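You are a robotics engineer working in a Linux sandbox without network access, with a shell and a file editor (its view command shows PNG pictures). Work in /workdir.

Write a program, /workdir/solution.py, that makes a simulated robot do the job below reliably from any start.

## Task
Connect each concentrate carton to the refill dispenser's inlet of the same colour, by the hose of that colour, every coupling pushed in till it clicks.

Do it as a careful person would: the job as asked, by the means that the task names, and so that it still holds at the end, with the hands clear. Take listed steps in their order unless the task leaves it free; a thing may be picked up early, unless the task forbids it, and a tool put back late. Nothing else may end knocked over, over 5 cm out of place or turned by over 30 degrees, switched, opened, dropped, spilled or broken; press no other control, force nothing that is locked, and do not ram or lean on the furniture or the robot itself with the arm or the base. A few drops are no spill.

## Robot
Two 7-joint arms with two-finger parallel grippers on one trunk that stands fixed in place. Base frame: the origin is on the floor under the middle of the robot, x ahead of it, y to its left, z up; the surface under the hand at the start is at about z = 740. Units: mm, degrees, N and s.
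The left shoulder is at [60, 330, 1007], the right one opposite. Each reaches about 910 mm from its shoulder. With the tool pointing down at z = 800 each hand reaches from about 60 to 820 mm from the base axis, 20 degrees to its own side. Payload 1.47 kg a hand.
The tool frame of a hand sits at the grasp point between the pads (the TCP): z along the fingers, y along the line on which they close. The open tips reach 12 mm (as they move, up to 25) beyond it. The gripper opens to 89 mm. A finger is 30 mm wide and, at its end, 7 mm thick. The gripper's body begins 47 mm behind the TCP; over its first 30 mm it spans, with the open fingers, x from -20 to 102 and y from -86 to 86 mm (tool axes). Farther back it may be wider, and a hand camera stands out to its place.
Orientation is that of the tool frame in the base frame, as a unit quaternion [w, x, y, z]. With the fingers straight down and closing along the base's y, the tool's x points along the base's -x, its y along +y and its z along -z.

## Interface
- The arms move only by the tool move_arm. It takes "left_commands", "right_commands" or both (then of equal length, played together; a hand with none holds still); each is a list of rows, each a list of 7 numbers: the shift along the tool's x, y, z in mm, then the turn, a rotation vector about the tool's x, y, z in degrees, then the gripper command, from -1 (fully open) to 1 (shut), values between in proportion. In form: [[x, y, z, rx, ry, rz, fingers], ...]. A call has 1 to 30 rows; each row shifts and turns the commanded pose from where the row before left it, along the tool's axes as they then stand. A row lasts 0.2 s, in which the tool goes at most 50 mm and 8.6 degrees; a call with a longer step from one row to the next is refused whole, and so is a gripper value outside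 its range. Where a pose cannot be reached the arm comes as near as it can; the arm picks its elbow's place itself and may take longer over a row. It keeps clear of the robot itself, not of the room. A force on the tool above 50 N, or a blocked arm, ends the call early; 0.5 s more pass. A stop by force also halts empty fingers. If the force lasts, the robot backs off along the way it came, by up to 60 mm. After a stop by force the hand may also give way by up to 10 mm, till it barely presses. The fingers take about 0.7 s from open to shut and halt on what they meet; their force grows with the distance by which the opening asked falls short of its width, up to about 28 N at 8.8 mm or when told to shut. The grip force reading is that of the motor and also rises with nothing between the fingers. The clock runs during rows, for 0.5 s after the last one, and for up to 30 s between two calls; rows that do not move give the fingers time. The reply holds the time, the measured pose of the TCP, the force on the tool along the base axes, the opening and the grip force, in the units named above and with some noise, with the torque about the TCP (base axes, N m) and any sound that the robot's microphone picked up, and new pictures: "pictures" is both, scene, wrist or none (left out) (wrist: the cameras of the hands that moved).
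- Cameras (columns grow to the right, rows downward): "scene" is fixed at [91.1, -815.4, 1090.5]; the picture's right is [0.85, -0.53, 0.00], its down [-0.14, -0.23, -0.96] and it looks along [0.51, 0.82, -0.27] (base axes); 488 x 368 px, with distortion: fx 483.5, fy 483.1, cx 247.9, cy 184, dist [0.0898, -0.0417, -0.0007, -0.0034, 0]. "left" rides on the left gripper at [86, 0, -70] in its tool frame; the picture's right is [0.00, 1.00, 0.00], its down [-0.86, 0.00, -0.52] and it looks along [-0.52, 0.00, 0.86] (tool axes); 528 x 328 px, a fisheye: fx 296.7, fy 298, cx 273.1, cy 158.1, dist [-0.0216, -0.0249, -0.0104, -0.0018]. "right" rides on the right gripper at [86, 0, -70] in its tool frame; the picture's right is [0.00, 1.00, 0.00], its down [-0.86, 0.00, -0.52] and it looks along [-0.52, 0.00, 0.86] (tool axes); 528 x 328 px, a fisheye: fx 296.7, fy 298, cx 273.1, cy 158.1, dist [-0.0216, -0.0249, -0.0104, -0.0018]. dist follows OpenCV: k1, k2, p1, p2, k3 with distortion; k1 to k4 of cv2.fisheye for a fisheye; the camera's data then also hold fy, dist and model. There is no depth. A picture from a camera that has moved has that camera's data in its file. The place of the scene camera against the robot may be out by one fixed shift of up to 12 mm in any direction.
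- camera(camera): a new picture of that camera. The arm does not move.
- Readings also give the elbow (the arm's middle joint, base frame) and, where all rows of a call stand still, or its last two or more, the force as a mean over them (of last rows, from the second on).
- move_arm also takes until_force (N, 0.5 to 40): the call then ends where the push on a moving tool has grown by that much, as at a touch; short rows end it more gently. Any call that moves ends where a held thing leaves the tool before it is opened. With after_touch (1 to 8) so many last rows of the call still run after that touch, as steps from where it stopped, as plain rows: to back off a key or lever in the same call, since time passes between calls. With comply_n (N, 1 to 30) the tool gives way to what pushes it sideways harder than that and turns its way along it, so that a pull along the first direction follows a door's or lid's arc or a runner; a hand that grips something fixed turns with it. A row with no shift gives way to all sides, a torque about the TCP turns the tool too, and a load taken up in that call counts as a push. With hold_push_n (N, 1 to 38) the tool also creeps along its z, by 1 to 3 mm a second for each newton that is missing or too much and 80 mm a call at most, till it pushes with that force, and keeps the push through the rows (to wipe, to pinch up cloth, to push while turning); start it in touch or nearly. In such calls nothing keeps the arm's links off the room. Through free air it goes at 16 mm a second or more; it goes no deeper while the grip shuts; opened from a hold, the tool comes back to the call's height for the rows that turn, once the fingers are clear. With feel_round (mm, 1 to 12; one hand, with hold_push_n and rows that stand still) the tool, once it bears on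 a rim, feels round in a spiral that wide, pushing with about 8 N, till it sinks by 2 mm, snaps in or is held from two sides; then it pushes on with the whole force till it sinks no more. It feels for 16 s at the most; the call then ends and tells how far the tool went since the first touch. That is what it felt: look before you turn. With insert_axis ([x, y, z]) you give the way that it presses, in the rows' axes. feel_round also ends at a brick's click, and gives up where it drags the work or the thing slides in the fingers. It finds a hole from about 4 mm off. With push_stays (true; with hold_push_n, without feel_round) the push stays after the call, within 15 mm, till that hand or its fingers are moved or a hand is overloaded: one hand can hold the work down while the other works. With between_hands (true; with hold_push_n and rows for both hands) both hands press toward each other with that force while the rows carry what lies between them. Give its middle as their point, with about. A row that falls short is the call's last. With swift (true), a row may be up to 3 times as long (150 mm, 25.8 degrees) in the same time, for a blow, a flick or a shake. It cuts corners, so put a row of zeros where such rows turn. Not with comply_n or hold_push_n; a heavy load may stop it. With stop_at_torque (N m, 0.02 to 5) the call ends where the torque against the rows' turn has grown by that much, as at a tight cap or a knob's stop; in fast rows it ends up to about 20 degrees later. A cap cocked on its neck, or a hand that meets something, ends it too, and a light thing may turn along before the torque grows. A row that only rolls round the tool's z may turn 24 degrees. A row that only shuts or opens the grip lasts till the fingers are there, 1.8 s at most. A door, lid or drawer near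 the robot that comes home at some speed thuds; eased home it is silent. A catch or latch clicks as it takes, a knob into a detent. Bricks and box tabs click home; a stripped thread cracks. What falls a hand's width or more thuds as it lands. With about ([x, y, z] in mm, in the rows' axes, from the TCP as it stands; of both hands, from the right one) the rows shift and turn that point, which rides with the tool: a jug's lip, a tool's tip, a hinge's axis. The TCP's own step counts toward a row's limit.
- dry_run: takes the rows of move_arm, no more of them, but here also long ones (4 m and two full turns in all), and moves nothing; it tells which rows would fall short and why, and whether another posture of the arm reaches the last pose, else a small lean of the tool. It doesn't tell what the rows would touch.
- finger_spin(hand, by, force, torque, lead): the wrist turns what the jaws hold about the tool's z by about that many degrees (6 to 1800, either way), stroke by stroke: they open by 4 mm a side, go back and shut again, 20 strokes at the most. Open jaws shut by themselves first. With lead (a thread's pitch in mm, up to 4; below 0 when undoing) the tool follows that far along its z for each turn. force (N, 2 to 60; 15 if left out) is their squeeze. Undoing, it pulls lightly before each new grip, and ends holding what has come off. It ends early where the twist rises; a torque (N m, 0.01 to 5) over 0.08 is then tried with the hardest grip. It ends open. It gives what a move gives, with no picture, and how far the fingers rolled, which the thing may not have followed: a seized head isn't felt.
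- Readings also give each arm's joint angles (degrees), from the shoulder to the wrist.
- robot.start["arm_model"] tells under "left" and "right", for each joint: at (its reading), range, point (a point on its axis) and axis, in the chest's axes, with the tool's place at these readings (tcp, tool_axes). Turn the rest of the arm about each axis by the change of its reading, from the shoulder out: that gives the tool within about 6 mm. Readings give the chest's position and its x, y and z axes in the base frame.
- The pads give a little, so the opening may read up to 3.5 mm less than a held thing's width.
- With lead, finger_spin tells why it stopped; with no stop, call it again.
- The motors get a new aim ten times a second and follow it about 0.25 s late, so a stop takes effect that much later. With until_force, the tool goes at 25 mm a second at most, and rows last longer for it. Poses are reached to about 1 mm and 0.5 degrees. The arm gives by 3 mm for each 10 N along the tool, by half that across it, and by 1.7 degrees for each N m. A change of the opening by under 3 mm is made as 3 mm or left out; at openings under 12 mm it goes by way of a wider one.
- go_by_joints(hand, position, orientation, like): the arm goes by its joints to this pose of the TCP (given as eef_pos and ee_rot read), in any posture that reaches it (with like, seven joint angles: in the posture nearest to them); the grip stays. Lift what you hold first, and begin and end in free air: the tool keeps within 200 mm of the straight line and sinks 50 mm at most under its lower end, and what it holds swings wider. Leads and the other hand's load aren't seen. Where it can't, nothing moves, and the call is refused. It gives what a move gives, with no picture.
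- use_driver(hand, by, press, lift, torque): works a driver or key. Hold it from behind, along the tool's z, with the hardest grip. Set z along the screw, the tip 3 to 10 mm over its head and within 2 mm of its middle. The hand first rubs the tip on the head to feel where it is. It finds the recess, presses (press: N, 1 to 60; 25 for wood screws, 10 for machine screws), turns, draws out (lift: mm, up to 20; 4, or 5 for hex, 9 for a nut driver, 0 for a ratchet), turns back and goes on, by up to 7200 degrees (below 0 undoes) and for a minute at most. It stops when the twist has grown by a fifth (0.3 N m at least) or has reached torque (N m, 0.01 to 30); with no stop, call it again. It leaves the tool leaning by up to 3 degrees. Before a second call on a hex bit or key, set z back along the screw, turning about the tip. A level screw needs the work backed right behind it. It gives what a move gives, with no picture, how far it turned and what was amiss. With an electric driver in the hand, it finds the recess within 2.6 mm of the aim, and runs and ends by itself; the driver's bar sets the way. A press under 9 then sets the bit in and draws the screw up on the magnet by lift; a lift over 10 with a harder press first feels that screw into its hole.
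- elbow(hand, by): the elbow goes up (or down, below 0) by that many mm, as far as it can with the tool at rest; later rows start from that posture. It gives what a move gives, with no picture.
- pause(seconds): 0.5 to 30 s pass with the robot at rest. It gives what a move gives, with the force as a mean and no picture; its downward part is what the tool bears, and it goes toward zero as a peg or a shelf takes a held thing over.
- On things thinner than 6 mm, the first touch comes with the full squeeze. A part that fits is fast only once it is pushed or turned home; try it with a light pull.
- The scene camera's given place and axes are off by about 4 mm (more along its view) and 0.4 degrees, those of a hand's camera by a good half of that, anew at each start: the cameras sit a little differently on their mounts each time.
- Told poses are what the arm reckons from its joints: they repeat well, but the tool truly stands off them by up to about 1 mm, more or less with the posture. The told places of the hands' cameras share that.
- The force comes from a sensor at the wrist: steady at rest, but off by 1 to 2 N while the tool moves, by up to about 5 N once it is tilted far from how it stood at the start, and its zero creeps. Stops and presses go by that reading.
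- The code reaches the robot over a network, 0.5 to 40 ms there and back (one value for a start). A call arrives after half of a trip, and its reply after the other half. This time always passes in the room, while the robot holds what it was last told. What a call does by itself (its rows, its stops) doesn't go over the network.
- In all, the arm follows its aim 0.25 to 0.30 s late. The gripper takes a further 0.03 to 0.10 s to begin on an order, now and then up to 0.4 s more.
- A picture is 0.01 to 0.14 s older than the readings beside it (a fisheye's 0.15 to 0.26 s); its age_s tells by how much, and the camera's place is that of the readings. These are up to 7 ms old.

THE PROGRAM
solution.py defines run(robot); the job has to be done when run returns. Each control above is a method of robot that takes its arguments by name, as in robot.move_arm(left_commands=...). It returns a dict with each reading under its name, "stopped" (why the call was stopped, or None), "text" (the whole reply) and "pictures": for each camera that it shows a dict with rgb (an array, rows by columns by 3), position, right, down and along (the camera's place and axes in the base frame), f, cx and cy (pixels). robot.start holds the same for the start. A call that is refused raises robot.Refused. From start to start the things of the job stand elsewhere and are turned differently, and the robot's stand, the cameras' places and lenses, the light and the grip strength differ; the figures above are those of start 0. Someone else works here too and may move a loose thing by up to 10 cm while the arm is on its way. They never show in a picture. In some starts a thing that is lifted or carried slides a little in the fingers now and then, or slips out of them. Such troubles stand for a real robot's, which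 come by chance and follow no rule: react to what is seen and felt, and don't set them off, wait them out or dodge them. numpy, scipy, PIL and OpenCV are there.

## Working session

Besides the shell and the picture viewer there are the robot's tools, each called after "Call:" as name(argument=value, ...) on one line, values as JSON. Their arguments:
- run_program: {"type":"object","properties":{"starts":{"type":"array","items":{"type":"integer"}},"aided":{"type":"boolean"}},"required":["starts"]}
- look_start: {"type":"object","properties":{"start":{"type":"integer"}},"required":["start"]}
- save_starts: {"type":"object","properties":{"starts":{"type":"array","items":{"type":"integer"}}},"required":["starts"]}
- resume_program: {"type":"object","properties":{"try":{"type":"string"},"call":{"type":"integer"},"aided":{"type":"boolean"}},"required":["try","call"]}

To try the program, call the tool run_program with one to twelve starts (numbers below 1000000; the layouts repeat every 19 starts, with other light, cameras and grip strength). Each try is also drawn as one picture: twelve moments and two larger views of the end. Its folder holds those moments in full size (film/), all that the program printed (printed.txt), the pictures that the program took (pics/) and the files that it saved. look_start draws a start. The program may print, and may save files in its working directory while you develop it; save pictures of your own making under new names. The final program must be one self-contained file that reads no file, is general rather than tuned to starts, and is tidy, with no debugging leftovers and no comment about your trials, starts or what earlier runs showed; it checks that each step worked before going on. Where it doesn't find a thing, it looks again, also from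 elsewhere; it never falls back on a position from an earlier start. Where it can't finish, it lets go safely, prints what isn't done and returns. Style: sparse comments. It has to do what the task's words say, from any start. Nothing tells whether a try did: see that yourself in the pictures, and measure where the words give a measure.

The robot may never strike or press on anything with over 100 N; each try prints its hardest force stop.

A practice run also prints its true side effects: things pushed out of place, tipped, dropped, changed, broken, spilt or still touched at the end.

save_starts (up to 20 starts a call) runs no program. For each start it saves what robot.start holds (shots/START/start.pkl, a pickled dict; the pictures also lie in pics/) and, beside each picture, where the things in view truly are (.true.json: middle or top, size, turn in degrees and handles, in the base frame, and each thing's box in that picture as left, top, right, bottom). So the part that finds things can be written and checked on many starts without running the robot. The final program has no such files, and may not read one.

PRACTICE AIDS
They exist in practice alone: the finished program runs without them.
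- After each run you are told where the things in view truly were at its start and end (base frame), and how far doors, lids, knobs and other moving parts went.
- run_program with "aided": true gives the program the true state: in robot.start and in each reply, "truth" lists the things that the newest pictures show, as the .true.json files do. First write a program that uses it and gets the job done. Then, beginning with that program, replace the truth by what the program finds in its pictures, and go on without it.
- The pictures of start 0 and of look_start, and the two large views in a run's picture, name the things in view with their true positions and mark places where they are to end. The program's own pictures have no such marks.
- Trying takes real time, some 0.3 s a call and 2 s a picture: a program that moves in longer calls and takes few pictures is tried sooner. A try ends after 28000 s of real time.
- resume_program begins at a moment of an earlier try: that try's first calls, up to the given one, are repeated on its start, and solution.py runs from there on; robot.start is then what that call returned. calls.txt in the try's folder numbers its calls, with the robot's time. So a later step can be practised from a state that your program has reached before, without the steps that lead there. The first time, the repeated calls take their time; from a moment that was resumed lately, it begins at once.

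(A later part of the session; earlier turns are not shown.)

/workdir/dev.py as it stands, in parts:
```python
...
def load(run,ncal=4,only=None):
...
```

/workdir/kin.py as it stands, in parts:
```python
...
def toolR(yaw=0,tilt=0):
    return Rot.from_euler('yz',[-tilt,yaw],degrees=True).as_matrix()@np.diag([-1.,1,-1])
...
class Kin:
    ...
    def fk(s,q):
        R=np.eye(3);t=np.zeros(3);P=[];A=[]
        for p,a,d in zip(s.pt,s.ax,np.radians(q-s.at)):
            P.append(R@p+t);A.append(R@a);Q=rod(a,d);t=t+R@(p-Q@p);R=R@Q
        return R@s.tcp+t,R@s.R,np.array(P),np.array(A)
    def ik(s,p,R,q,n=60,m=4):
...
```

View /workdir/runs/012_start0/film.png

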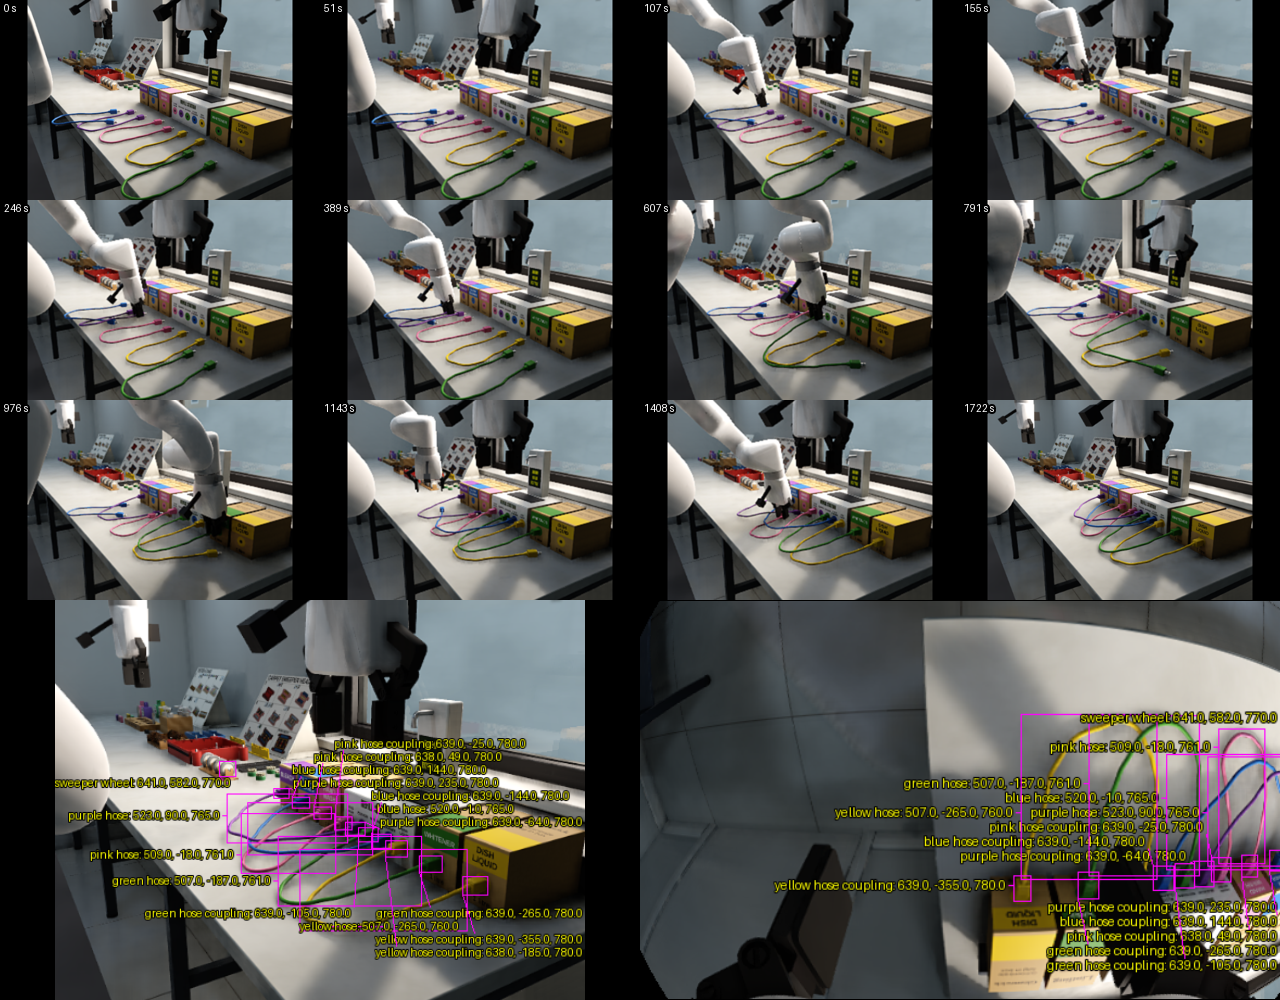

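```bash
cd /workdir && grep -v "   posture [lr]" runs/012_start7/notes.txt | cut -c1-260 | awk 'NR<=175'
```

```text
sockets [('pi', [698.0, 73.0], 1.0), ('pi', [695.0, 151.0], 0.93), ('pu', [695.0, 34.0], 0.98), ('pu', [698.0, 334.0], 0.98), ('bl', [695.0, -47.0], 0.98), ('bl', [698.0, 244.0], 0.93), ('gr', [695.0, -8.0], 0.97), ('gr', [695.0, -164.0], 0.96), ('ye', [698.0,
survey 39 pi(91,28,2)1/1.0/30 pi(68,86,0)-2/1.0/30 pu(86,68,1)5/1.0/30 pu(89,123,1)0/1.0/30 bl(66,322,0)7/1.0/30 bl(57,242,1)5/1.0/30 gr(118,-304,1)-24/1.0/30 gr(86,-230,1)-22/1.0/30 ye(92,-137,1)-28/1.0/30 ye(61,-71,2)-25/0.9/30
plan 6.7 bl2~182 bl1>244 pu1>334 pu2~287 ye1>-86 bl2>-47 pi1>151 pi2>73 gr1>-8 ye2>-257 pu2>34 gr2>-164 | pi2/ye1 pu2/pi1 pu2/pi2 | pi1:2.3 pu2:1.5
-- 40 left blue [639.9 242.7 750.2] 5 park [602.5 182.  749. ]
   coupling [640.2 243.3 749.9] ypr [ 5.6  4.3 -0.2] 1.00
   entry 0.0 0.0 0.0
survey 84 pi(91,28,2)1/1.0/30 pi(68,86,0)-2/1.0/30 pu(89,124,1)0/1.0/30 pu(86,68,2)5/1.0/30 bl(66,320,0)11/1.0/30 bl(92,179,1)-8/1.0/30 gr(117,-305,0)-24/1.0/30 gr(86,-231,1)-22/1.0/30 ye(91,-136,0)-28/1.0/30 ye(61,-71,1)-25/0.9/30
plan 6.0 bl1>244 pu1~393 ye1>-86 pu2~287 pu1>334 bl2>-47 pi1>151 pi2>73 gr1>-8 ye2>-257 pu2>34 gr2>-164 | pi2/ye1 pu2/pi1 pu2/pi2 | pi1:2.3 pu2:1.5
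-- 85 left blue [630.9 320.9 749.9] 12 plug [686. 244. 780.]
   socket blue [698. 244. 780.] (([698.5, 243.8, 779.6]), (-0.4), 1.0)
   coupling [631.  321.4 750.3] ypr [12.2  3.7  0.9] 1.00
   entry 0.0 0.0 0.0
   in hand [-0.3  0.   0.2] 0.0 3.0
   heard snap push 23 touch 4.6 depth 15.0 [-23.2   3.1   6.1]
survey 158 pi(91,28,2)1/1.0/30 pi(68,86,0)-2/1.0/30 pu(86,67,1)5/1.0/30 pu(89,123,1)0/1.0/30 bl(63,154,1)-14/1.0/30 gr(118,-305,1)-24/1.0/30 gr(86,-231,1)-22/1.0/30 ye(91,-137,1)-28/1.0/30 ye(61,-71,2)-25/0.9/30
plan 6.4 ye1>-86 pu1~393 pu2~287 pu1>334 bl2>-47 pi1>151 pi2>73 gr1>-8 ye2>-257 gr2>-164 pu2>34 | pi2/ye1 pu2/pi1 pu2/pi2 | pi1:2.3 pu2:1.5 bl2:0.4
-- 159 right yellow [636.2 -71.6 751.2] -25 plug [683. -86. 780.]
   socket yellow [695. -86. 780.] (([699.6, -85.5, 779.7]), (-0.1), 1.0)
   coupling [636.8 -70.8 750.7] ypr [-25.6   4.    0.4] 0.99
   entry 0.0 0.0 0.0
   in hand [ 0.3 -0.   0.1] -0.5 2.0
   heard snap push 21 touch 4.7 depth 13.9 [-20.6  -3.8   4.8]
survey 229 pi(86,27,1)-1/1.0/30 pi(70,86,0)-4/1.0/30 pu(86,67,1)6/1.0/30 pu(89,124,1)0/1.0/30 bl(63,154,1)-14/1.0/30 gr(118,-304,1)-24/1.0/30 gr(87,-231,1)-22/0.9/30 ye(60,-168,2)-12/0.9/30
plan 5.7 pu1~348 pu2~287 pu1>334 bl2>-47 pi1>151 pi2>73 gr1>-8 ye2>-257 pu2>34 gr2>-164 | pu2/pi1 pu2/pi2 | pi1:2.6 pu2:1.4 bl2:0.4
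-- 230 left purple [608.  124.1 750.1] 0 park [603.  348.4 749. ]
   coupling [608.1 124.5 750. ] ypr [-0.5  3.4 -0.6] 0.99
   entry 0.0 0.0 0.0
survey 275 pi(86,27,2)-1/1.0/30 pi(71,87,0)-6/1.0/30 pu(92,349,0)27/1.0/30 pu(93,70,3)-40/1.0/30 bl(63,154,1)-14/1.0/30 gr(118,-304,1)-24/1.0/30 gr(87,-231,2)-22/0.9/30 ye(60,-169,2)-13/0.9/30
plan 5.0 bl2~151 pu2~287 pu1>334 bl2>-47 pi1>151 pi2>73 pu2>34 gr1>-8 ye2>-257 gr2>-164 | pu2/pi1 | pi1:1.9 pu2:2.8
-- 276 left blue [634.1 154.6 750.5] -15 park [603.  151.8 749. ]
   coupling [633.8 155.5 751. ] ypr [-15.3   4.2  -0.5] 0.99
   entry 0.0 0.0 0.0
survey 321 pi(86,27,3)-1/1.0/30 pi(71,87,1)-6/0.9/30 pu(92,349,0)27/1.0/30 pu(93,70,3)-40/1.0/30 bl(72,141,2)-20/1.0/30 gr(118,-305,1)-24/1.0/30 gr(87,-231,1)-22/0.9/30 ye(60,-169,2)-13/1.0/30
plan 4.9 gr1~-226 pu2~287 pu1>334 bl2>-47 pi1>151 pi2>73 gr1>-8 ye2>-257 pu2>34 gr2>-164 | pu2/pi1 | pi1:2.0 pu2:3.0
-- 322 right green [ 610.8 -231.2  750.6] -23 park [ 603.  -226.3  749. ]
   coupling [ 611.2 -230.7  750. ] ypr [-22.8   2.4  -2.8] 0.98
   entry 0.0 0.0 0.0
survey 365 pi(86,27,2)-1/1.0/30 pi(71,87,0)-6/0.9/30 pu(92,349,0)27/1.0/30 pu(93,70,2)-40/1.0/30 bl(71,141,1)-20/1.0/30 gr(119,-305,0)-16/1.0/30 gr(96,-227,1)-10/1.0/30 ye(61,-169,2)-13/1.0/30
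plan 4.4 bl2>-47 pu2~166 pi1~121 pu1>334 pi2>73 pu2>34 pi1>151 gr1>-8 ye2>-257 gr2>-164 | pu2/pi1 | pi1:1.9 pu2:3.6
-- 366 left blue [626.1 141.7 750.7] -20 plug [683. -47. 780.]
   socket blue [695. -47. 780.] (([697.5, -45.9, 779.2]), (-0.4), 1.0)
   stop 374 left [617.5 114.4 905.8] [ 0.  -0.2 -0.9] out of reach
   stop 375 left [618.5 117.1 906. ] [-0.2  0.  -0.9] out of reach
   stop 377 left [619.1 124.9 903.4] [-0.1  0.1 -0.9] out of reach
   stop 379 left [599.1 108.1 885.7] [ 0.1  0.  -1.7] out of reach
   stop 381 left [597.6 117.6 882.5] [ 0.1  0.  -0.8] out of reach
   coupling [624.8 143.6 752. ] ypr [-19.6  -1.7   3.1] 0.96
   entry 0.0 0.0 0.0
   stop 383 left [597.4 126.5 882.6] [ 0.   0.2 -1.1] out of reach
   stop 384 left [597.4 134.1 865.3] [ 0.   0.  -0.9] out of reach
FAILED pick
   stop 387 left [549.5 158.7 956.8] [ 0.2  0.  -0.9] out of reach
survey 408 pi(86,27,2)-1/1.0/30 pi(71,87,1)-6/0.9/30 pu(92,349,1)27/1.0/30 pu(92,70,2)-40/1.0/30 bl(72,141,2)-20/1.0/30 gr(119,-305,0)-16/1.0/30 gr(96,-227,1)-10/1.0/30 ye(60,-169,2)-13/1.0/30
plan 4.9 pu1>334 bl2>-45 pu2~166 pi1~121 pi2>73 pu2>34 pi1>151 gr1>-8 ye2>-257 gr2>-164 | pu2/pi1 | pi1:2.0 pu2:3.6 bl2:1.5
-- 409 left purple [605.6 349.6 750.3] 28 plug [686. 334. 780.]
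   socket purple [698. 334. 780.] (([698.9, 333.7, 779.4]), (-0.4), 1.0)
   coupling [606.6 349.5 749.8] ypr [27.8  1.6  0.6] 0.99
   entry 0.0 0.0 0.0
   in hand [ 0.2  0.  -0.6] 0.25 2.0
   heard snap push 17 touch 4.7 depth 13.2 [-16.7  -0.    4.8]
survey 480 pi(86,27,2)-1/1.0/30 pi(71,87,0)-6/1.0/30 pu(96,67,2)-51/1.0/30 bl(65,135,2)-25/1.0/30 gr(119,-305,0)-16/1.0/30 gr(96,-227,0)-10/1.0/30 ye(61,-169,2)-13/1.0/30
plan 5.4 gr1~-226 pu2~287 bl2>-45 pi1>151 pi2>73 gr1>-8 ye2>-257 gr2>-164 pu2>34 | pu1/bl1 pu1/bl2 pu2/pi1 pu2/bl1 pu2/bl2 | pi1:1.6 pi2:0.6 pu2:2.9 bl2:1.5
-- 481 right green [ 601.8 -228.   749.9] -11 park [ 603.  -226.3  749. ]
   coupling [ 602.6 -227.3  749.3] ypr [-10.4   2.3  -0.6] 0.99
   entry 0.0 0.0 0.0
survey 523 pi(86,27,2)-1/1.0/30 pi(71,87,0)-6/1.0/30 pu(96,67,2)-51/1.0/30 bl(65,135,1)-25/1.0/30 gr(119,-305,0)-14/1.0/30 gr(95,-227,1)-11/1.0/30 ye(60,-169,2)-13/1.0/30
plan 5.5 gr1>-8 pu2~287 bl2>-45 pi1>151 pi2>73 ye2>-257 gr2>-164 pu2>34 | pu1/bl1 pu1/bl2 pu2/pi1 pu2/bl1 pu2/bl2 | pi1:1.5 pi2:0.6 pu2:3.0 bl2:1.5
-- 524 right green [ 602.2 -227.8  750.2] -12 plug [683.  -8. 780.]
   socket green [695.  -8. 780.] (([699.5,  -5.5, 779.7]), (-0.2), 1.0)
   coupling [ 602.7 -227.1  749.8] ypr [-11.    2.   -0.5] 0.99
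   entry 0.0 0.0 0.0
   in hand [-0.1 -0.  -0.5] -0.25 1.0
   heard snap push 21 touch 4.5 depth 13.0 [-21.3  -5.5   5.2]
survey 598 pi(87,27,2)-1/1.0/30 pi(71,87,0)-6/1.0/30 pu(97,67,3)-51/1.0/30 bl(66,135,1)-25/1.0/30 gr(116,-269,1)-54/1.0/30 ye(53,-175,2)-17/0.9/30
plan 6.1 gr2~-301 ye2>-257 pu2~287 bl2>-45 pi1>151 pi2>73 pu2>34 gr2>-164 | pu1/bl1 pu1/bl2 pu2/pi1 pu2/bl1 pu2/bl2 gr1/ye1 gr1/ye2 gr2/ye1 gr2/ye2 | pi1:1.6 pi2:0.6 pu2:2.9 bl2:1.5
-- 599 right green [ 582.1 -269.   750.1] -54 park [ 603.5 -301.9  749. ]
   coupling [ 582.4 -268.4  749. ] ypr [-54.7   0.2  -0.8] 0.98
   entry 0.0 0.0 0.0
   stop 616 right [ 591.2 -300.4  824.1] [ 0.  -0.3 -0.2] out of reach
survey 642 pi(86,27,2)-1/1.0/30 pi(71,87,0)-6/0.9/30 pu(96,67,2)-51/1.0/30 bl(66,135,2)-26/1.0/30 gr(82,-241,2)-41/0.9/30 ye(53,-175,2)-18/1.0/30
plan 6.8 gr2~-301 pu2~287 bl2>-45 ye2>-257 pi1>151 pi2>73 pu2>34 gr2>-164 | pu1/bl1 pu1/bl2 pu2/pi1 pu2/bl1 pu2/bl2 gr1/ye1 gr1/ye2 gr2/ye1 gr2/ye2 | pi1:1.6 pi2:0.5 pu2:3.0 bl2:1.5
-- 643 right green [ 616.4 -241.7  751.3] -41 park [ 603.5 -301.9  749. ]
   coupling [ 617.5 -241.5  749.8] ypr [-41.2   2.8  -0.2] 0.99
   entry 0.0 0.0 0.0
survey 688 pi(86,27,2)-1/1.0/30 pi(71,87,0)-6/1.0/30 pu(97,67,3)-52/1.0/30 bl(66,135,2)-25/1.0/30 gr(86,-233,2)-37/0.9/30 ye(51,-176,3)-19/0.9/30
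plan 7.9 ye2~-211 pu2~287 pi2~45 gr2>-164 bl2>-45 ye2>-257 pi1>151 pi2>73 pu2>34 | pu1/bl1 pu1/bl2 pu2/pi1 pu2/bl1 pu2/bl2 gr1/ye1 gr1/ye2 gr2/ye1 | pi1:1.6 pi2:0.6 pu2:2.9 bl2:1.5
-- 689 right yellow [ 647.  -176.6  752. ] -19 park [ 603.5 -211.2  749. ]
   coupling [ 648.1 -176.4  749.9] ypr [-19.7   3.6  -1.9] 1.00
   entry 0.0 0.0 0.0
   stop 706 right [ 592.  -211.   787.8] [-0.1 -0.2  0.4] stopped in row 10 (right hand): the force on the tool changed by as mu
   stop 707 right [ 591.6 -210.7  787.9] [ 0.  -0.1  0.3] stopped in row 3 (right hand): the force on the tool changed by as muc
survey 732 pi(86,27,2)-1/1.0/30 pi(71,87,0)-5/1.0/30 pu(97,67,3)-51/1.0/30 bl(66,135,2)-26/1.0/30 gr(87,-230,0)-42/0.4/30 ye(89,-216,19)-30/0.9/30
plan 7.5 ye2~-301 pu2~287 bl2>-45 pi2~45 pi1>151 pi2>73 gr2>-164 ye2>-257 pu2>34 | pu1/bl1 pu1/bl2 pu2/pi1 pu2/bl1 pu2/bl2 ye1/gr2 ye2/gr1 ye2/gr2 | pi1:1.6 pi2:0.6 pu2:2.4 bl2:1.5 gr2:2.4
-- 733 right yellow [ 609.3 -216.5  768.4] -31 park [ 603.5 -301.9  749. ]
   coupling [ 610.6 -215.5  768.2] ypr [-29.2  10.1  -4.7] 1.00
   entry 0.0 0.0 0.0
   stop 751 right [ 591.1 -301.2  828.4] [ 0.1 -0.1 -0.8] out of reach
survey 777 pi(87,27,2)-1/1.0/30 pi(71,87,0)-6/1.0/30 pu(97,67,3)-51/1.0/30 bl(66,135,1)-25/1.0/30 gr(88,-230,2)-45/1.0/30 ye(35,-271,2)-25/0.9/30
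plan 7.6 gr2>-164 ye2>-257 pu2~287 bl2>-45 pi1>151 pi2>73 pu2>34 | pu1/bl1 pu1/bl2 pu2/pi1 pu2/bl1 pu2/bl2 ye1/gr2 | pi1:1.6 pi2:0.6 pu2:2.4 bl2:1.5 gr2:0.7
-- 778 right green [ 610.  -230.5  751.3] -45 plug [ 683. -164.  780.]
   socket green [ 695. -164.  780.] (([ 699.7, -165.5,  779.6]), (-0.1), 1.0)
   coupling [ 610.9 -230.1  750.1] ypr [-45.2   2.4  -4.2] 0.98
   entry 1.1 -20.0 0.0
   in hand [0.1 0.  0.7] -0.5 3.0
   heard snap push 19 touch 4.6 depth 14.1 [-18.6  -2.2   4.6]
survey 847 pi(87,27,1)-1/1.0/30 pi(71,87,0)-6/1.0/30 pu(97,67,2)-52/1.0/30 bl(66,135,1)-26/1.0/30 ye(34,-272,2)-27/0.9/30
plan 4.7 ye2>-257 pu2~287 bl2>-45 pi2~45 pi1>151 pi2>73 pu2>34 | pu1/bl1 pu1/bl2 pu2/pi1 pu2/bl1 pu2/bl2 | pi1:1.6 pi2:0.6 pu2:2.8 bl2:1.5
-- 848 right yellow [ 664.5 -272.6  751.9] -27 plug [ 686. -257.  780.]
   socket yellow [ 698. -257.  780.] (([ 699.2, -255.6,  780. ]), (0.0), 1.0)
   coupling [ 666.6 -272.6  749.1] ypr [-27.3   1.6  -2.9] 0.99
   entry 0.0 0.0 0.0
   in hand [-0.3  0.   0.7] -0.5 4.0
   heard snap push 22 touch 4.9 depth 15.8 [-21.6  -1.7   5.5]
survey 920 pi(87,27,2)-1/1.0/30 pi(72,87,0)-6/1.0/30 pu(97,67,2)-52/0.9/30 bl(67,135,2)-26/1.0/30
plan 7.2 pu2~287 bl2>-45 pi2~46 pi1>151 pi2>73 pu2>34 | pu1/bl1 pu1/bl2 pu2/pi1 pu2/bl1 pu2/bl2 | pi1:1.6 pi2:0.6 pu2:2.4 bl2:1.5
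-- 922 left purple [601.3  67.7 751.8] -52 park [604.2 287.9 749. ]
   coupling [601.   70.5 750.7] ypr [-52.2  -0.4   3.8] 0.99
   entry 4.3 -45.0 5.0
survey 969 pi(86,26,2)0/1.0/30 pi(65,74,2)-10/1.0/30 pu(64,269,0)-13/0.7/30 bl(66,135,2)-25/1.0/30
plan 4.6 pi2~46 bl2>-45 pi1>151 pi2>73 pu2>34 |  | pu2:0.9 bl2:1.5
-- 970 left pink [612.4  26.7 751.5] 0 park [604.2  46.5 749. ]
   coupling [612.6  27.2 749.8] ypr [-0.8  2.5  0.2] 1.00
   entry 0.0 0.0 0.0
survey 1013 pi(72,75,2)-10/1.0/30 pi(95,45,2)1/1.0/30 pu(64,270,0)-14/0.7/30 bl(67,135,2)-26/1.0/30
plan 4.5 bl2>-45 pi1>151 pi2>73 pu2>34 |  | pi1:1.3 pu2:1.4 bl2:1.5
-- 1014 left blue [632.1 135.9 751.1] -26 plug [685.5 -45.9 779.2]
   socket blue [697.5 -45.9 779.2] (([698.8, -45.7, 777.8]), (-0.3), 1.0)
   stop 1022 left [627.5  81.4 905.8] [ 0.4  0.4 -0.5] out of reach
   stop 1023 left [627.4  84.8 906.1] [ 0.5  0.3 -0.6] out of reach
   stop 1025 left [627.4  93.9 903.1] [ 0.5  0.1 -0.8] out of reach
   stop 1027 left [618.8  94.8 897.7] [ 0.4  0.4 -0.6] out of reach
   stop 1029 left [615.  101.6 893.3] [ 0.5  0.2 -0.6] out of reach
   coupling [632.  137.2 749.3] ypr [-24.8  -3.5   2.1] 1.00
   entry 0.0 0.0 0.0
   stop 1031 left [613.1 105.  893.5] [ 0.4  0.3 -0.7] out of reach
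   stop 1032 left [611.7 111.8 880.7] [ 0.4  0.5 -0.6] out of reach
FAILED pick
   stop 1034 left [579.2 137.2 946.8] [ 0.6  0.3 -0.7] out of reach
survey 1055 pi(71,74,2)-11/1.0/30 pi(94,45,2)1/1.0/30 pu(64,270,0)-14/0.7/30 bl(66,135,1)-25/1.0/30
plan 5.2 pi1~91 bl2>-45 pi1>151 pi2>73 pu2>34 |  | pi1:1.3 pu2:0.8 bl2:3.0
-- 1056 left pink [627.5  75.  751.3] -11 park [604.2  91.8 749. ]
   coupling [627.7  75.6 749.5] ypr [-11.8   1.7   0.4] 1.00
   entry 1.5 0.0 0.0
   stop 1067 left [615.   77.4 775.5] [0.1 1.  1. ] stopped in row 22 (left hand): the force on the tool changed by as muc
survey 1100 pi(87,41,1)0/1.0/30 pi(94,90,0)-6/1.0/30 pu(64,270,0)-14/0.7/30 bl(66,135,1)-26/1.0/30
plan 4.5 pi1~91 bl2>-45 pi1>151 pi2>73 pu2>34 |  | pu2:0.8 bl2:3.0
-- 1101 left pink [604.5  90.5 749.4] -6 park [604.2  91.8 749. ]
   coupling [604.2  90.9 750. ] ypr [-6.9  2.  -0. ] 1.00
   entry 0.0 0.0 0.0
survey 1146 pi(88,41,1)3/1.0/30 pi(95,90,0)-6/1.0/30 pu(64,270,0)-14/0.7/30 bl(67,135,1)-26/1.0/30
plan 4.5 pi2~46 bl2>-45 pi1>151 pi2>73 pu2>34 |  | pu2:0.9 bl2:3.0
-- 1147 left pink [610.2  41.9 750.6] 3 park [604.2  46.5 749. ]
   coupling [610.2  42.3 749.7] ypr [2.8 2.7 0.5] 1.00
   entry 0.0 0.0 0.0
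survey 1191 pi(95,46,2)2/1.0/30 pi(94,91,0)-8/1.0/30 pu(64,270,0)-14/0.7/30 bl(66,135,1)-25/1.0/30
plan 5.8 bl2>-45 pi1>151 pi2>73 pu2>34 |  | pu2:1.0 bl2:3.0
-- 1192 left blue [632.2 135.8 751. ] -26 plug [686.8 -45.7 777.8]
   socket blue [698.8 -45.7 777.8] (([697.9, -45.9, 779.2]), (-0.1), 1.0)
   stop 1200 left [627.1  82.8 903.4] [-0.1  0.4 -0.5] out of reach
   stop 1201 left [626.7  89.6 905.5] [-0.1  0.2 -0.5] out of reach
   stop 1203 left [626.9  98.  902.3] [-0.1  0.2 -0.7] out of reach
   stop 1205 left [622.7  98.3 899.5] [ 0.2  0.3 -0.6] out of reach
   stop 1207 left [618.5 104.3 895.5] [ 0.   0.2 -0.6] out of reach
   coupling [633.2 137.5 747. ] ypr [-24.7  -3.8   2.9] 1.00
   entry 0.0 0.0 0.0
   stop 1209 left [616.3 108.1 895.5] [ 0.2  0.2 -0.7] out of reach
   stop 1210 left [613.4 113.3 881.9] [ 0.   0.2 -0.5] out of reach
FAILED pick
   stop 1212 left [581.4 138.6 947.9] [ 0.2  0.4 -0.7] out of reach
survey 1233 pi(95,46,1)2/1.0/30 pi(94,91,0)-8/1.0/30 pu(64,270,0)-14/0.7/30 bl(67,135,1)-25/1.0/30
plan 6.2 pi2~46 bl2>-45 pi1>151 pi2>73 pu2>34 |  | pu2:0.9 bl2:4.5
-- 1234 left pink [603.8  46.4 750.8] 2 park [604.2  46.5 749. ]
   coupling [604.2  46.8 749.3] ypr [2.  2.7 0.8] 1.00
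   entry 0.0 0.0 0.0
survey 1277 pi(95,46,2)2/1.0/30 pi(94,91,0)-8/1.0/30 pu(64,270,0)-14/0.7/30 bl(66,135,1)-25/1.0/30
```

```bash
cd /workdir && cat > sv.py <<'EOF'
"""usage: sv.py run first last [step] -> v/s.png : survey mosaics"""
import sys, pickle, cv2, numpy as np
run = sys.argv[1]
S = pickle.load(open(f'runs/{run}/scenes.pkl', 'rb'))
idx = [int(a) for a in sys.argv[2].split(',')] if len(sys.argv) == 3 else list(range(int(sys.argv[2]), min(len(S), int(sys.argv[3]) + 1)))
C = dict(pink=(255, 120, 190), purple=(200, 80, 255), blue=(60, 140, 255), green=(0, 220, 0), yellow=(255, 230, 0))
tiles = []
for i in idx:
    s = S[i]; im = s['im'].copy(); x0, y0 = s['corner']
    px = lambda p: (int(round((y0 - p[1]) / 1.6)), int(round((x0 - p[0]) / 1.6)))
    for e in s['ends']:
        if e['socket'] is None:
            d = np.array([np.cos(np.radians(e['yaw'])), np.sin(np.radians(e['yaw'])), 0])
            cv2.line(im, px(e['centre']), px(e['centre'] + 30 * d), (255, 255, 255), 1)
    for k in s['sockets']:
        cv2.circle(im, px(k['centre']), 3, C[k['colour']], -1 if k['filled'] else 1)
    im = im[:190]
    cv2.putText(im, f"{i} c{s['call']}", (4, 182), 0, 0.45, (255, 255, 0), 1)
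    tiles.append(im)
cols = 3 if len(tiles) > 4 else 2
while len(tiles) % cols: tiles.append(tiles[0] * 0)
out = np.vstack([np.hstack(tiles[k:k + cols]) for k in range(0, len(tiles), cols)])
if cols == 2: out = cv2.resize(out, None, fx=1.5, fy=1.5, interpolation=cv2.INTER_CUBIC)
cv2.imwrite('v/s.png', out[..., ::-1]); print(len(S), out.shape)
EOF
python sv.py 012_start7 0 20
```

```text
40 (1330, 1539, 3)
```

View /workdir/v/s.png

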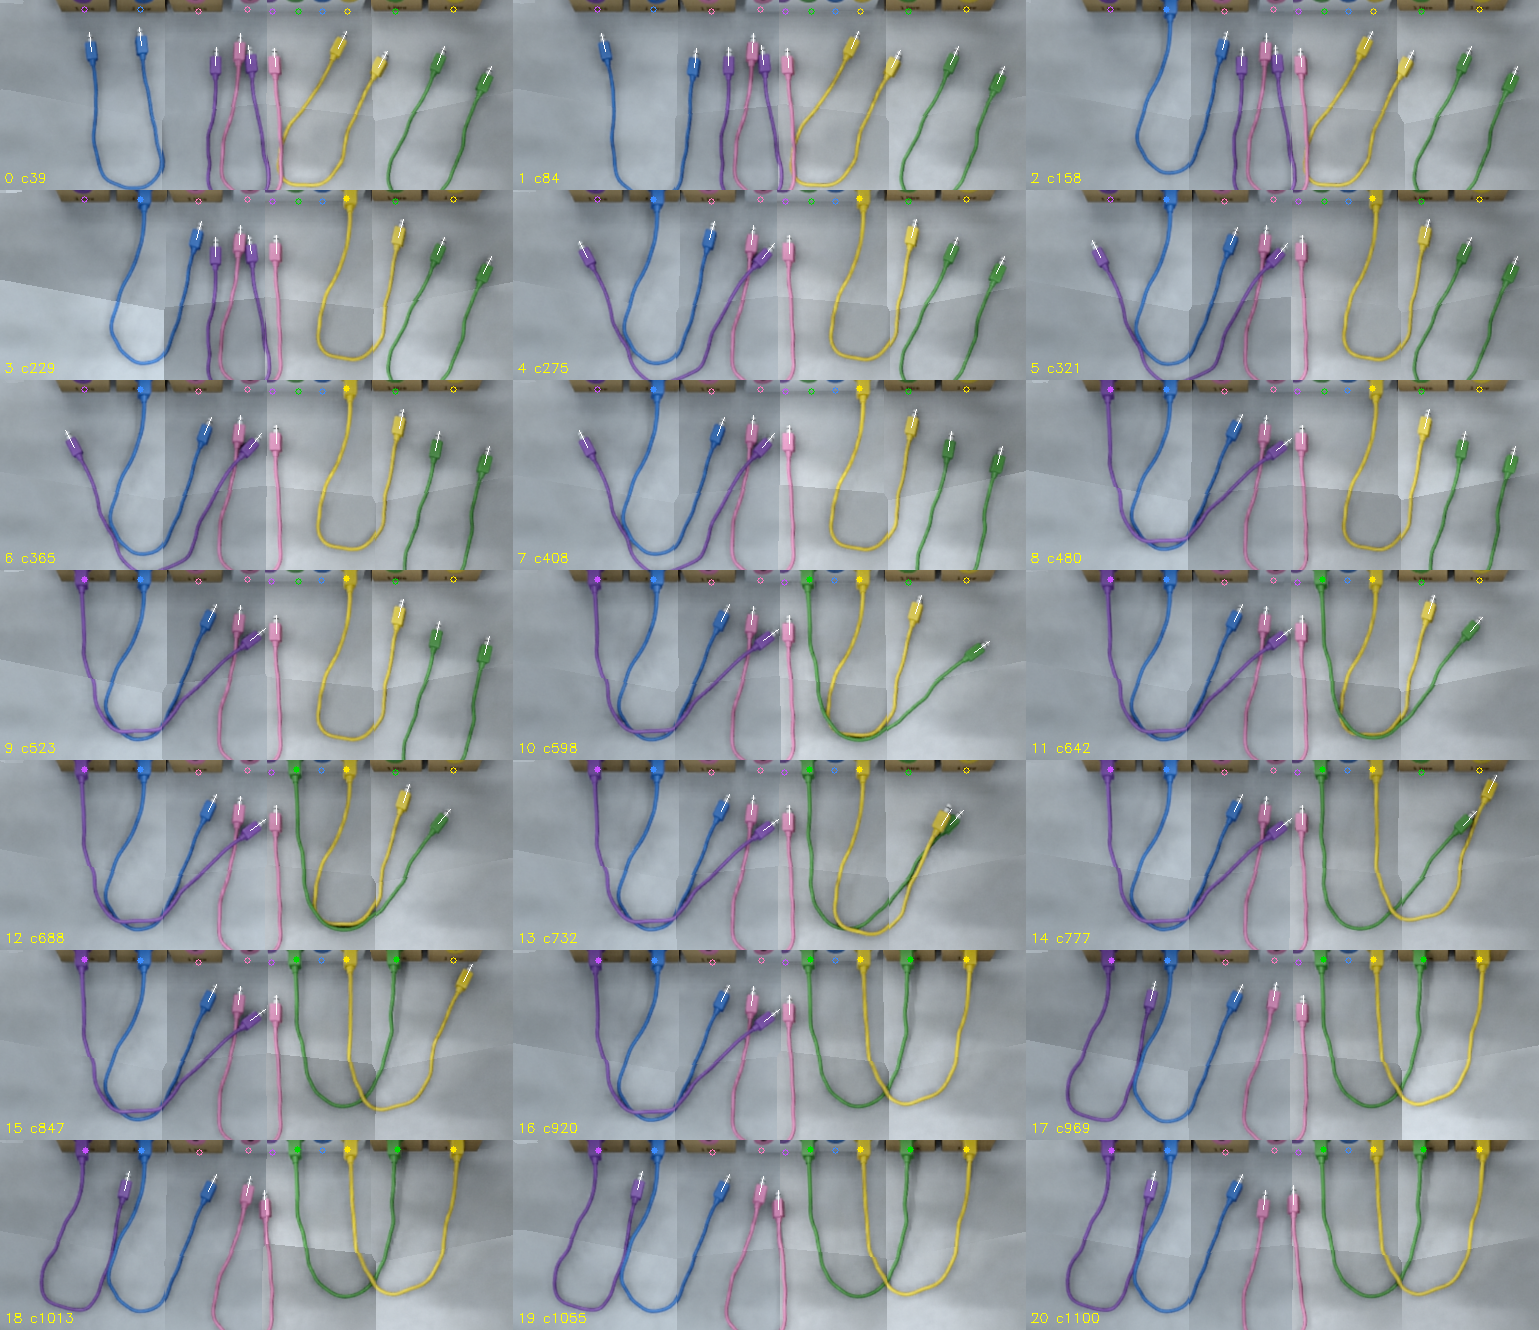

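```bash
cd /workdir && cat > lg.py <<'EOF'
import sys, pickle, numpy as np
L = pickle.load(open(f'runs/{sys.argv[1]}/log.pkl', 'rb'))
h = sys.argv[4] if len(sys.argv) > 4 else 'left'
np.set_printoptions(precision=1, suppress=True, linewidth=220)
for i in range(int(sys.argv[2]), int(sys.argv[3]) + 1):
    n, kw, r = L[i]
    extra = {k: v for k, v in r.items() if ('reach' in k or 'short' in k or k == 'heard')}
    rows = kw.get(h + '_commands')
    if n == 'camera': continue
    if n == 'dry_run': print(i, n, r.get('text', '')[:200]); continue
    print(i, n[:4], len(rows) if rows else '', 't%.0f' % r['time'], np.array(r[h + '_eef_pos']), 'F', np.array(r[h + '_ft_force']), 'w%.1f' % r[h + '_width'], np.array(r[h + '_joint angles']).round(), str(r['stopped'] or '')[:50], str(extra)[:260] if extra else '')
EOF
python lg.py 012_start7 364 390; python lg.py 012_start7 600 618 right; cat kin.py
```

```text
364 go_b  t568 [ 380.2  420.1 1029.6] F [-0.7 -0.2 -0.6] w88.8 [-123.   54.  131.  130.  -37.   91. -158.]  
365 dry_run every row is in reach
366 move 12 t580 [604.7 -47.2 932.9] F [-0.1 -0.1 -1. ] w88.8 [-107.  -44.  127.   80.   31.   62. -161.]  
367 move 7 t582 [643.   -3.1 884.7] F [ 0.   0.1 -0.9] w88.8 [-114.  -48.  130.   81.   35.   57. -168.]  
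369 move 7 t584 [601.8 -47.1 845.9] F [ 0.  -0.1 -0.8] w88.8 [-107.  -49.  131.   86.   36.   52. -163.]  
371 move 7 t586 [643.8 -92.1 885.7] F [-0.1  0.1 -1. ] w88.8 [-118.  -58.  132.   59.   35.   66. -156.]  
373 move 7 t589 [617.5 114.4 905.8] F [ 0.  -0.2 -0.9] w88.8 [-154.  -20.  176.  106.   -0.   43. -175.]  {'left hand out of reach, approached as far as the arm can': 'row 7 (row 7: joint 3, 7 at its end (1 is at the shoulder); short by 32.0 mm and 3.0 degrees)'}
374 move 6 t589 [618.5 117.1 906. ] F [-0.2  0.  -0.9] w88.8 [-154.  -20.  175.  106.   -1.   43. -175.]  {'left hand out of reach, approached as far as the arm can': 'row 1 (row 1: joint 3, 7 at its end (1 is at the shoulder); short by 26.0 mm and 3.0 degrees)'}
376 move 7 t590 [619.1 124.9 903.4] F [-0.1  0.1 -0.9] w88.8 [-154.  -19.  174.  106.   -1.   42. -175.]  {'left hand out of reach, approached as far as the arm can': 'row 1 (row 1: joint 3, 7 at its end (1 is at the shoulder); short by 30.0 mm and 2.0 degrees)'}
378 move 6 t591 [599.1 108.1 885.7] F [ 0.1  0.  -1.7] w88.8 [-152.  -19.  175.  111.   -0.   38. -176.]  {'left hand out of reach, approached as far as the arm can': 'row 1 (row 1: joint 3, 7 at its end (1 is at the shoulder); short by 8.0 mm and 2.0 degrees)'}
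380 move 7 t592 [597.6 117.6 882.5] F [ 0.1  0.  -0.8] w88.8 [-152.  -18.  174.  112.   -1.   38. -176.]  {'left hand out of reach, approached as far as the arm can': 'row 1 (row 1: joint 3, 7 at its end (1 is at the shoulder); short by 13.0 mm and 1.0 degrees)'}
382 move 4 t593 [597.4 126.5 882.6] F [ 0.   0.2 -1.1] w26.8 [-152.  -17.  173.  113.   -1.   37. -176.]  {'left hand out of reach, approached as far as the arm can': 'row 1 (row 1: joint 3, 7 at its end (1 is at the shoulder); short by 25.0 mm and 3.0 degrees)'}
383 move 25 t595 [597.4 134.1 865.3] F [ 0.   0.  -0.9] w26.8 [-154.  -19.  175.  115.   -2.   35. -176.]  {'left hand out of reach, approached as far as the arm can': 'row 5 (row 5: joint 3, 7 at its end (1 is at the shoulder); short by 6.0 mm and 2.0 degrees)'}
384 move 6 t597 [584.7 136.3 924.5] F [-0.1  0.  -0.8] w26.8 [-152.  -11.  172.  114.   -2.   42. -176.]  
385 move 1 t598 [564.5 135.9 949.4] F [ 0.   0.1 -1.1] w26.8 [-150.   -6.  172.  116.   -3.   45. -175.]  
386 move 8 t599 [549.5 158.7 956.8] F [ 0.2  0.  -0.9] w88.4 [-150.   -2.  170.  120.   -3.   46. -176.]  {'left hand out of reach, approached as far as the arm can': 'row 1 (row 1: joint 3, 7 at its end (1 is at the shoulder); short by 15.0 mm and 0.0 degrees)'}
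387 go_b  t601 [ 379.5  419.9 1030.2] F [-0.3 -0.1 -0.7] w88.4 [-123.   54.  132.  131.  -38.   91. -158.]  
388 move  t604 [ 380.   419.8 1029.7] F [-0.2 -0.2 -0.7] w88.4 [-123.   54.  131.  130.  -38.   91. -158.]  
390 move  t606 [ 380.   419.8 1029.7] F [-0.3 -0.2 -0.6] w88.4 [-123.   54.  131.  130.  -38.   91. -158.]  
600 move 6 t928 [ 583.8 -271.7  905.5] F [-0.4  0.   0.1] w88.8 [-110.  -24.  114.  116.   15.   49. -127.]  
602 move 7 t930 [ 608.5 -229.   850.9] F [ 0.   0.  -0.2] w88.8 [-117.  -35.  125.  110.   23.   46. -127.]  
604 move 7 t932 [ 535.7 -281.3  850.7] F [-0.1 -0.1 -0.4] w88.8 [-103.  -22.  111.  130.   16.   38. -127.]  
606 move 7 t934 [ 563.2 -243.6  841.1] F [-0.3 -0.2  0.2] w88.8 [-109.  -28.  120.  122.   21.   41. -127.]  
608 move 4 t936 [ 568.2 -247.5  841.2] F [-0.1  0.2 -0.3] w26.4 [-110.  -29.  120.  121.   21.   41. -127.]  
609 move 16 t939 [ 575.5 -258.2  770.1] F [-0.2 -0.3  0.4] w26.4 [-120.  -37.  131.  121.   30.   32. -133.]  
610 move 3 t941 [ 575.4 -258.3  769.8] F [ 0.1 -0.2  0.1] w18.0 [-120.  -37.  131.  121.   30.   32. -133.]  
611 move 2 t942 [ 575.5 -258.8  777.7] F [ 0.   0.4 -0.2] w18.0 [-120.  -36.  130.  121.   29.   33. -132.]  
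612 move 11 t944 [ 574.8 -257.9  827.6] F [ 0.   0.  -0.2] w18.0 [-114.  -31.  122.  120.   24.   39. -129.]  
613 move 10 t947 [ 590.5 -300.5  829.5] F [ 0.2  0.3 -0.6] w18.0 [-172.  -16.  175.  125.   -0.   26. -176.]  
614 move 1 t948 [ 591.6 -300.5  829.6] F [ 0.1  0.3 -0.5] w18.0 [-172.  -16.  175.  125.   -0.   27. -176.]  
615 move 10 t949 [ 591.2 -300.4  824.1] F [ 0.  -0.3 -0.2] w18.0 [-171.  -17.  175.  125.    0.   26. -176.]  {'right hand out of reach, approached as far as the arm can': 'row 2 (row 2: joint 3, 7 at its end (1 is at the shoulder); short by 5.0 mm and 1.0 degrees)'}
616 move 27 t955 [ 591.4 -299.9  772.2] F [-0.1  0.2 -0.3] w18.0 [-170.  -24.  174.  126.    2.   18. -176.]  
617 move 3 t956 [ 591.3 -299.8  772.2] F [-0.1  0.1 -0.1] w26.0 [-170.  -24.  174.  126.    2.   18. -176.]  
618 move 5 t958 [ 578.6 -300.6  830.4] F [ 0.   0.2 -0.4] w26.0 [-168.  -14.  172.  128.    1.   26. -176.]  
import numpy as np, pickle
from scipy.spatial.transform import Rotation as Rot
def toolR(yaw=0,tilt=0):
    return Rot.from_euler('yz',[-tilt,yaw],degrees=True).as_matrix()@np.diag([-1.,1,-1])
def rod(a,t):
    K=np.array([[0,-a[2],a[1]],[a[2],0,-a[0]],[-a[1],a[0],0]]); return np.eye(3)+np.sin(t)*K+(1-np.cos(t))*K@K
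class Kin:
    def __init__(s,m,chest):
        s.at=np.array(m['at']);s.lim=np.array(m['range']);s.pt=np.array(m['point'])+chest;s.ax=np.array(m['axis']);s.ax/=np.linalg.norm(s.ax,axis=1)[:,None]
        s.tcp=np.array(m['tcp'])+chest;s.R=np.array(m['tool_axes']).T
    def fk(s,q):
        R=np.eye(3);t=np.zeros(3);P=[];A=[]
        for p,a,d in zip(s.pt,s.ax,np.radians(q-s.at)):
            P.append(R@p+t);A.append(R@a);Q=rod(a,d);t=t+R@(p-Q@p);R=R@Q
        return R@s.tcp+t,R@s.R,np.array(P),np.array(A)
    def ik(s,p,R,q,n=60,m=4):
        q=np.array(q,float)
        for _ in range(n):
            c,C,P,A=s.fk(q);e=np.r_[(p-c)/300,Rot.from_matrix(R@C.T).as_rotvec()]
            if np.linalg.norm(e)<2e-3: return q
            J=np.vstack([np.cross(A,c-P).T/300,A.T])
            room=np.minimum(q-s.lim[:,0],s.lim[:,1]-q)-m
            W=np.clip(room/25,0.02,1)
            d=W*(J.T@np.linalg.solve((J*W)@J.T+1e-3*np.eye(6),e))
            q=np.clip(q+np.degrees(d)*min(1,0.3/np.abs(d).max()),s.lim[:,0]+m,s.lim[:,1]-m)
        return None
if __name__=='__main__':
    d=pickle.load(open('shots/1/start.pkl','rb'));ch=np.array(d['chest position'])
    K={h:Kin(d['arm_model'][h],ch) for h in('left','right')}
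    for h in K:
        print(h,np.round(K[h].fk(np.zeros(7))[0]),np.round(K[h].fk(np.zeros(7))[2]).tolist(),np.round(K[h].fk(np.zeros(7))[3],2).tolist())
    k=K['right'];q0=np.array(d['right_joint angles'])
    for x in (526,626,676):
      for tilt in (12,20):
        q=q0;last=None
        for y in range(-200,400,10):
            q=k.ik(np.array([x,y,800.]),toolR(0,tilt),q)
            if q is None:break
            last=(y,np.round(q))
        print(x,tilt,last)
    for y in (-400,-300,-200,-100,0,100):
        q=k.ik(np.array([500,y,770.]),toolR(-20,12),q0);last=None
        for yaw in range(-20,150,5):
            if q is None:break
            q=k.ik(np.array([500,y,770.]),toolR(yaw,12),q)
            if q is not None:last=(yaw,np.round(q),np.round(k.fk(q)[2][3]))
        print(y,last)
```

```bash
cd /workdir && ls -la --time-style=full-iso runs/012_start0 runs/012_start7 | cut -c24-100; ls --time-style=full-iso -l runs/012_start0/pics | sed -n '2p;$p'; ls runs/012_start0/pics | wc -l;  ls runs/012_start7/pics | wc -l; ls -l --time-style=full-iso solution.py; nproc; tail -2 runs/012_start7/notes.txt; du -sh runs; df -h /workdir | tail -1; head -5 runs/012_start0/calls.txt; ls runs
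```

```text
nt     4096 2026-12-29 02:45:43.871045538 +0000 .
nt     4096 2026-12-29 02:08:21.762963591 +0000 ..
nt    24666 1970-01-01 00:00:00.000000000 +0000 calls.txt
nt     4096 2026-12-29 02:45:43.491045524 +0000 film
nt  1505749 1970-01-01 00:00:00.000000000 +0000 film.png
nt 29431936 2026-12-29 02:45:12.655044397 +0000 log.pkl
nt    13497 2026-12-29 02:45:12.667861272 +0000 notes.txt
nt    20480 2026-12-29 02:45:09.511894961 +0000 pics
nt        0 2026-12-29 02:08:22.056231555 +0000 printed.txt
nt  6846411 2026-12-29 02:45:12.663044397 +0000 scenes.pkl
nt    74782 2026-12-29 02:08:21.769007112 +0000 solution.py



nt     4096 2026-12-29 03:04:03.827085741 +0000 .
nt     4096 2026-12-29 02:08:21.762963591 +0000 ..
nt    42511 1970-01-01 00:00:00.000000000 +0000 calls.txt
nt     4096 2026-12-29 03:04:03.207085718 +0000 film
nt  1300697 1970-01-01 00:00:00.000000000 +0000 film.png
nt 51599442 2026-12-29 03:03:12.699083872 +0000 log.pkl
nt    30991 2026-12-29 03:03:12.722090526 +0000 notes.txt
nt    36864 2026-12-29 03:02:37.314165087 +0000 pics
nt      124 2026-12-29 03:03:12.571083867 +0000 printed.txt
nt 13690898 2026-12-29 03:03:12.719083873 +0000 scenes.pkl
nt    74782 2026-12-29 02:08:21.450087841 +0000 solution.py
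-rw-r--r-- 1 agent agent    274 1970-01-01 00:00:00.000000000 +0000 000_left.json
-rw-r--r-- 1 agent agent 266052 1970-01-01 00:00:00.000000000 +0000 998_left.png
562
1076
-rw-r--r-- 1 agent agent 74782 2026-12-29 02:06:11.266958821 +0000 solution.py
2
   posture left [-123.   54.  131.  130.  -37.   91. -158.]
cpu 281 calls 1954
1.1G	runs
/dev/vda        252G  2.9G   79G   4% /
1 1.5 s move_arm
2 8.1 s go_by_joints
3 10.8 s move_arm
4 12.4 s move_arm
5 14.8 s move_arm
002_start0
003_start0
004_start0
005_start0
008_start1
008_start11
008_start15
008_start26
008_start37
008_start7
009_start7
010_start0
010_start15
010_start7
011_start0
012_start0
012_start7
```

```bash
cd /workdir && cat > t20.py <<'EOF'
import pickle, numpy as np
from kin import *
np.set_printoptions(precision=0, suppress=True, linewidth=200)
L = pickle.load(open('runs/012_start7/log.pkl', 'rb'))
for i in (0, 364, 366, 373): print(i, L[i][2]['left_elbow'], L[i][2]['left_joint angles'])
d = L[0][2]; ch = np.array(d['chest position'])
K = {h: Kin(d['arm_model'][h], ch) for h in ('left', 'right')}
print(K['left'].lim.tolist())
k = K['left']
for p in ([380, 420, 1030], [450, 420, 1000], [480, 450, 1000], [500, 400, 960], [450, 300, 960]):
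    for like in ([60, -30, -50, 110, -20, 70, -150], [-60, -30, 50, 110, 20, 70, 150], [0, -30, 0, 110, 0, 70, 170]):
        q = k.ik(np.array(p, float), toolR(0, 0), like)
        print(p, q, None if q is None else k.fk(q)[2][3])
# time budget
import collections
T = collections.Counter(); N = collections.Counter()
L = pickle.load(open('runs/012_start0/log.pkl', 'rb')); t = 0
for n, kw, r in L[1:]:
    key = n + ('_feel' if 'until_force' in kw else '')
    if 'time' in r: T[key] += r['time'] - t; t = r['time']
    N[key] += 1
print({k: (N[k], round(T[k])) for k in N})
EOF
OMP_NUM_THREADS=1 python t20.py
```

```text
0 [44.1, 409.0, 1293.8] [63.1, -24.5, -23.4, 112.5, -9.5, 90.1, -138.5]
364 [-23.8, 532.0, 1208.8] [-123.0, 53.5, 131.1, 130.4, -37.3, 91.1, -157.9]
366 [167.2, 126.8, 1196.0] [-107.4, -43.9, 127.2, 79.7, 31.1, 62.1, -160.9]
373 [195.0, 270.0, 1264.9] [-154.3, -19.6, 175.5, 105.6, -0.2, 42.8, -175.4]
[[-175.0, 175.0], [-116.0, 118.0], [-175.0, 175.0], [-3.0, 181.0], [-175.0, 175.0], [-95.0, 178.0], [-175.0, 175.0]]
[380, 420, 1030] [  50.  -48.  -46.  131.  -33.   87. -163.] [ -35.  503. 1230.]
[380, 420, 1030] [-59. -36.  34. 133.  19.  79. 145.] [  15.  198. 1270.]
[380, 420, 1030] [ -3. -29. -10. 133.  -5.  75. 169.] [ -38.  335. 1288.]
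[450, 420, 1000] [  59.  -34.  -60.  125.  -30.   76. -167.] [  27.  475. 1265.]
[450, 420, 1000] [-67. -22.  47. 126.  17.  70. 152.] [  65.  243. 1291.]
[450, 420, 1000] [ -2. -15. -10. 127.  -3.  68. 169.] [  35.  338. 1304.]
[480, 450, 1000] [  69.  -32.  -71.  118.  -31.   76. -171.] [  55.  479. 1265.]
[480, 450, 1000] [-73. -13.  53. 119.  11.  69. 155.] [  90.  286. 1300.]
[480, 450, 1000] [  5.  -8. -19. 120.  -3.  68. 166.] [  70.  347. 1304.]
[500, 400, 960] [  76.  -23.  -77.  122.  -25.   66. -169.] [  83.  445. 1281.]
[500, 400, 960] [-78. -10.  66. 122.  11.  62. 163.] [ 100.  289. 1299.]
[500, 400, 960] [ -8.  -4.  -1. 123.  -0.  61. 171.] [  91.  335. 1303.]
[450, 300, 960] [  65.  -26.  -54.  132.  -23.   65. -156.] [  55.  439. 1284.]
[450, 300, 960] [-62. -30.  59. 132.  28.  68. 161.] [  42.  200. 1274.]
[450, 300, 960] [-44. -21.  44. 133.  16.  63. 171.] [  36.  257. 1295.]
{'move_arm': (697, 1350), 'go_by_joints': (61, 77), 'camera': (278, 0), 'dry_run': (19, 0), 'move_arm_feel': (111, 295)}
```

```bash
cd /workdir && sed -i 's/im = im\[:190\]/im = im[:205]/; s/(4, 182)/(4, 198)/' sv.py && python sv.py 012_start0 0 20
```

```text
20 (1435, 1539, 3)
```

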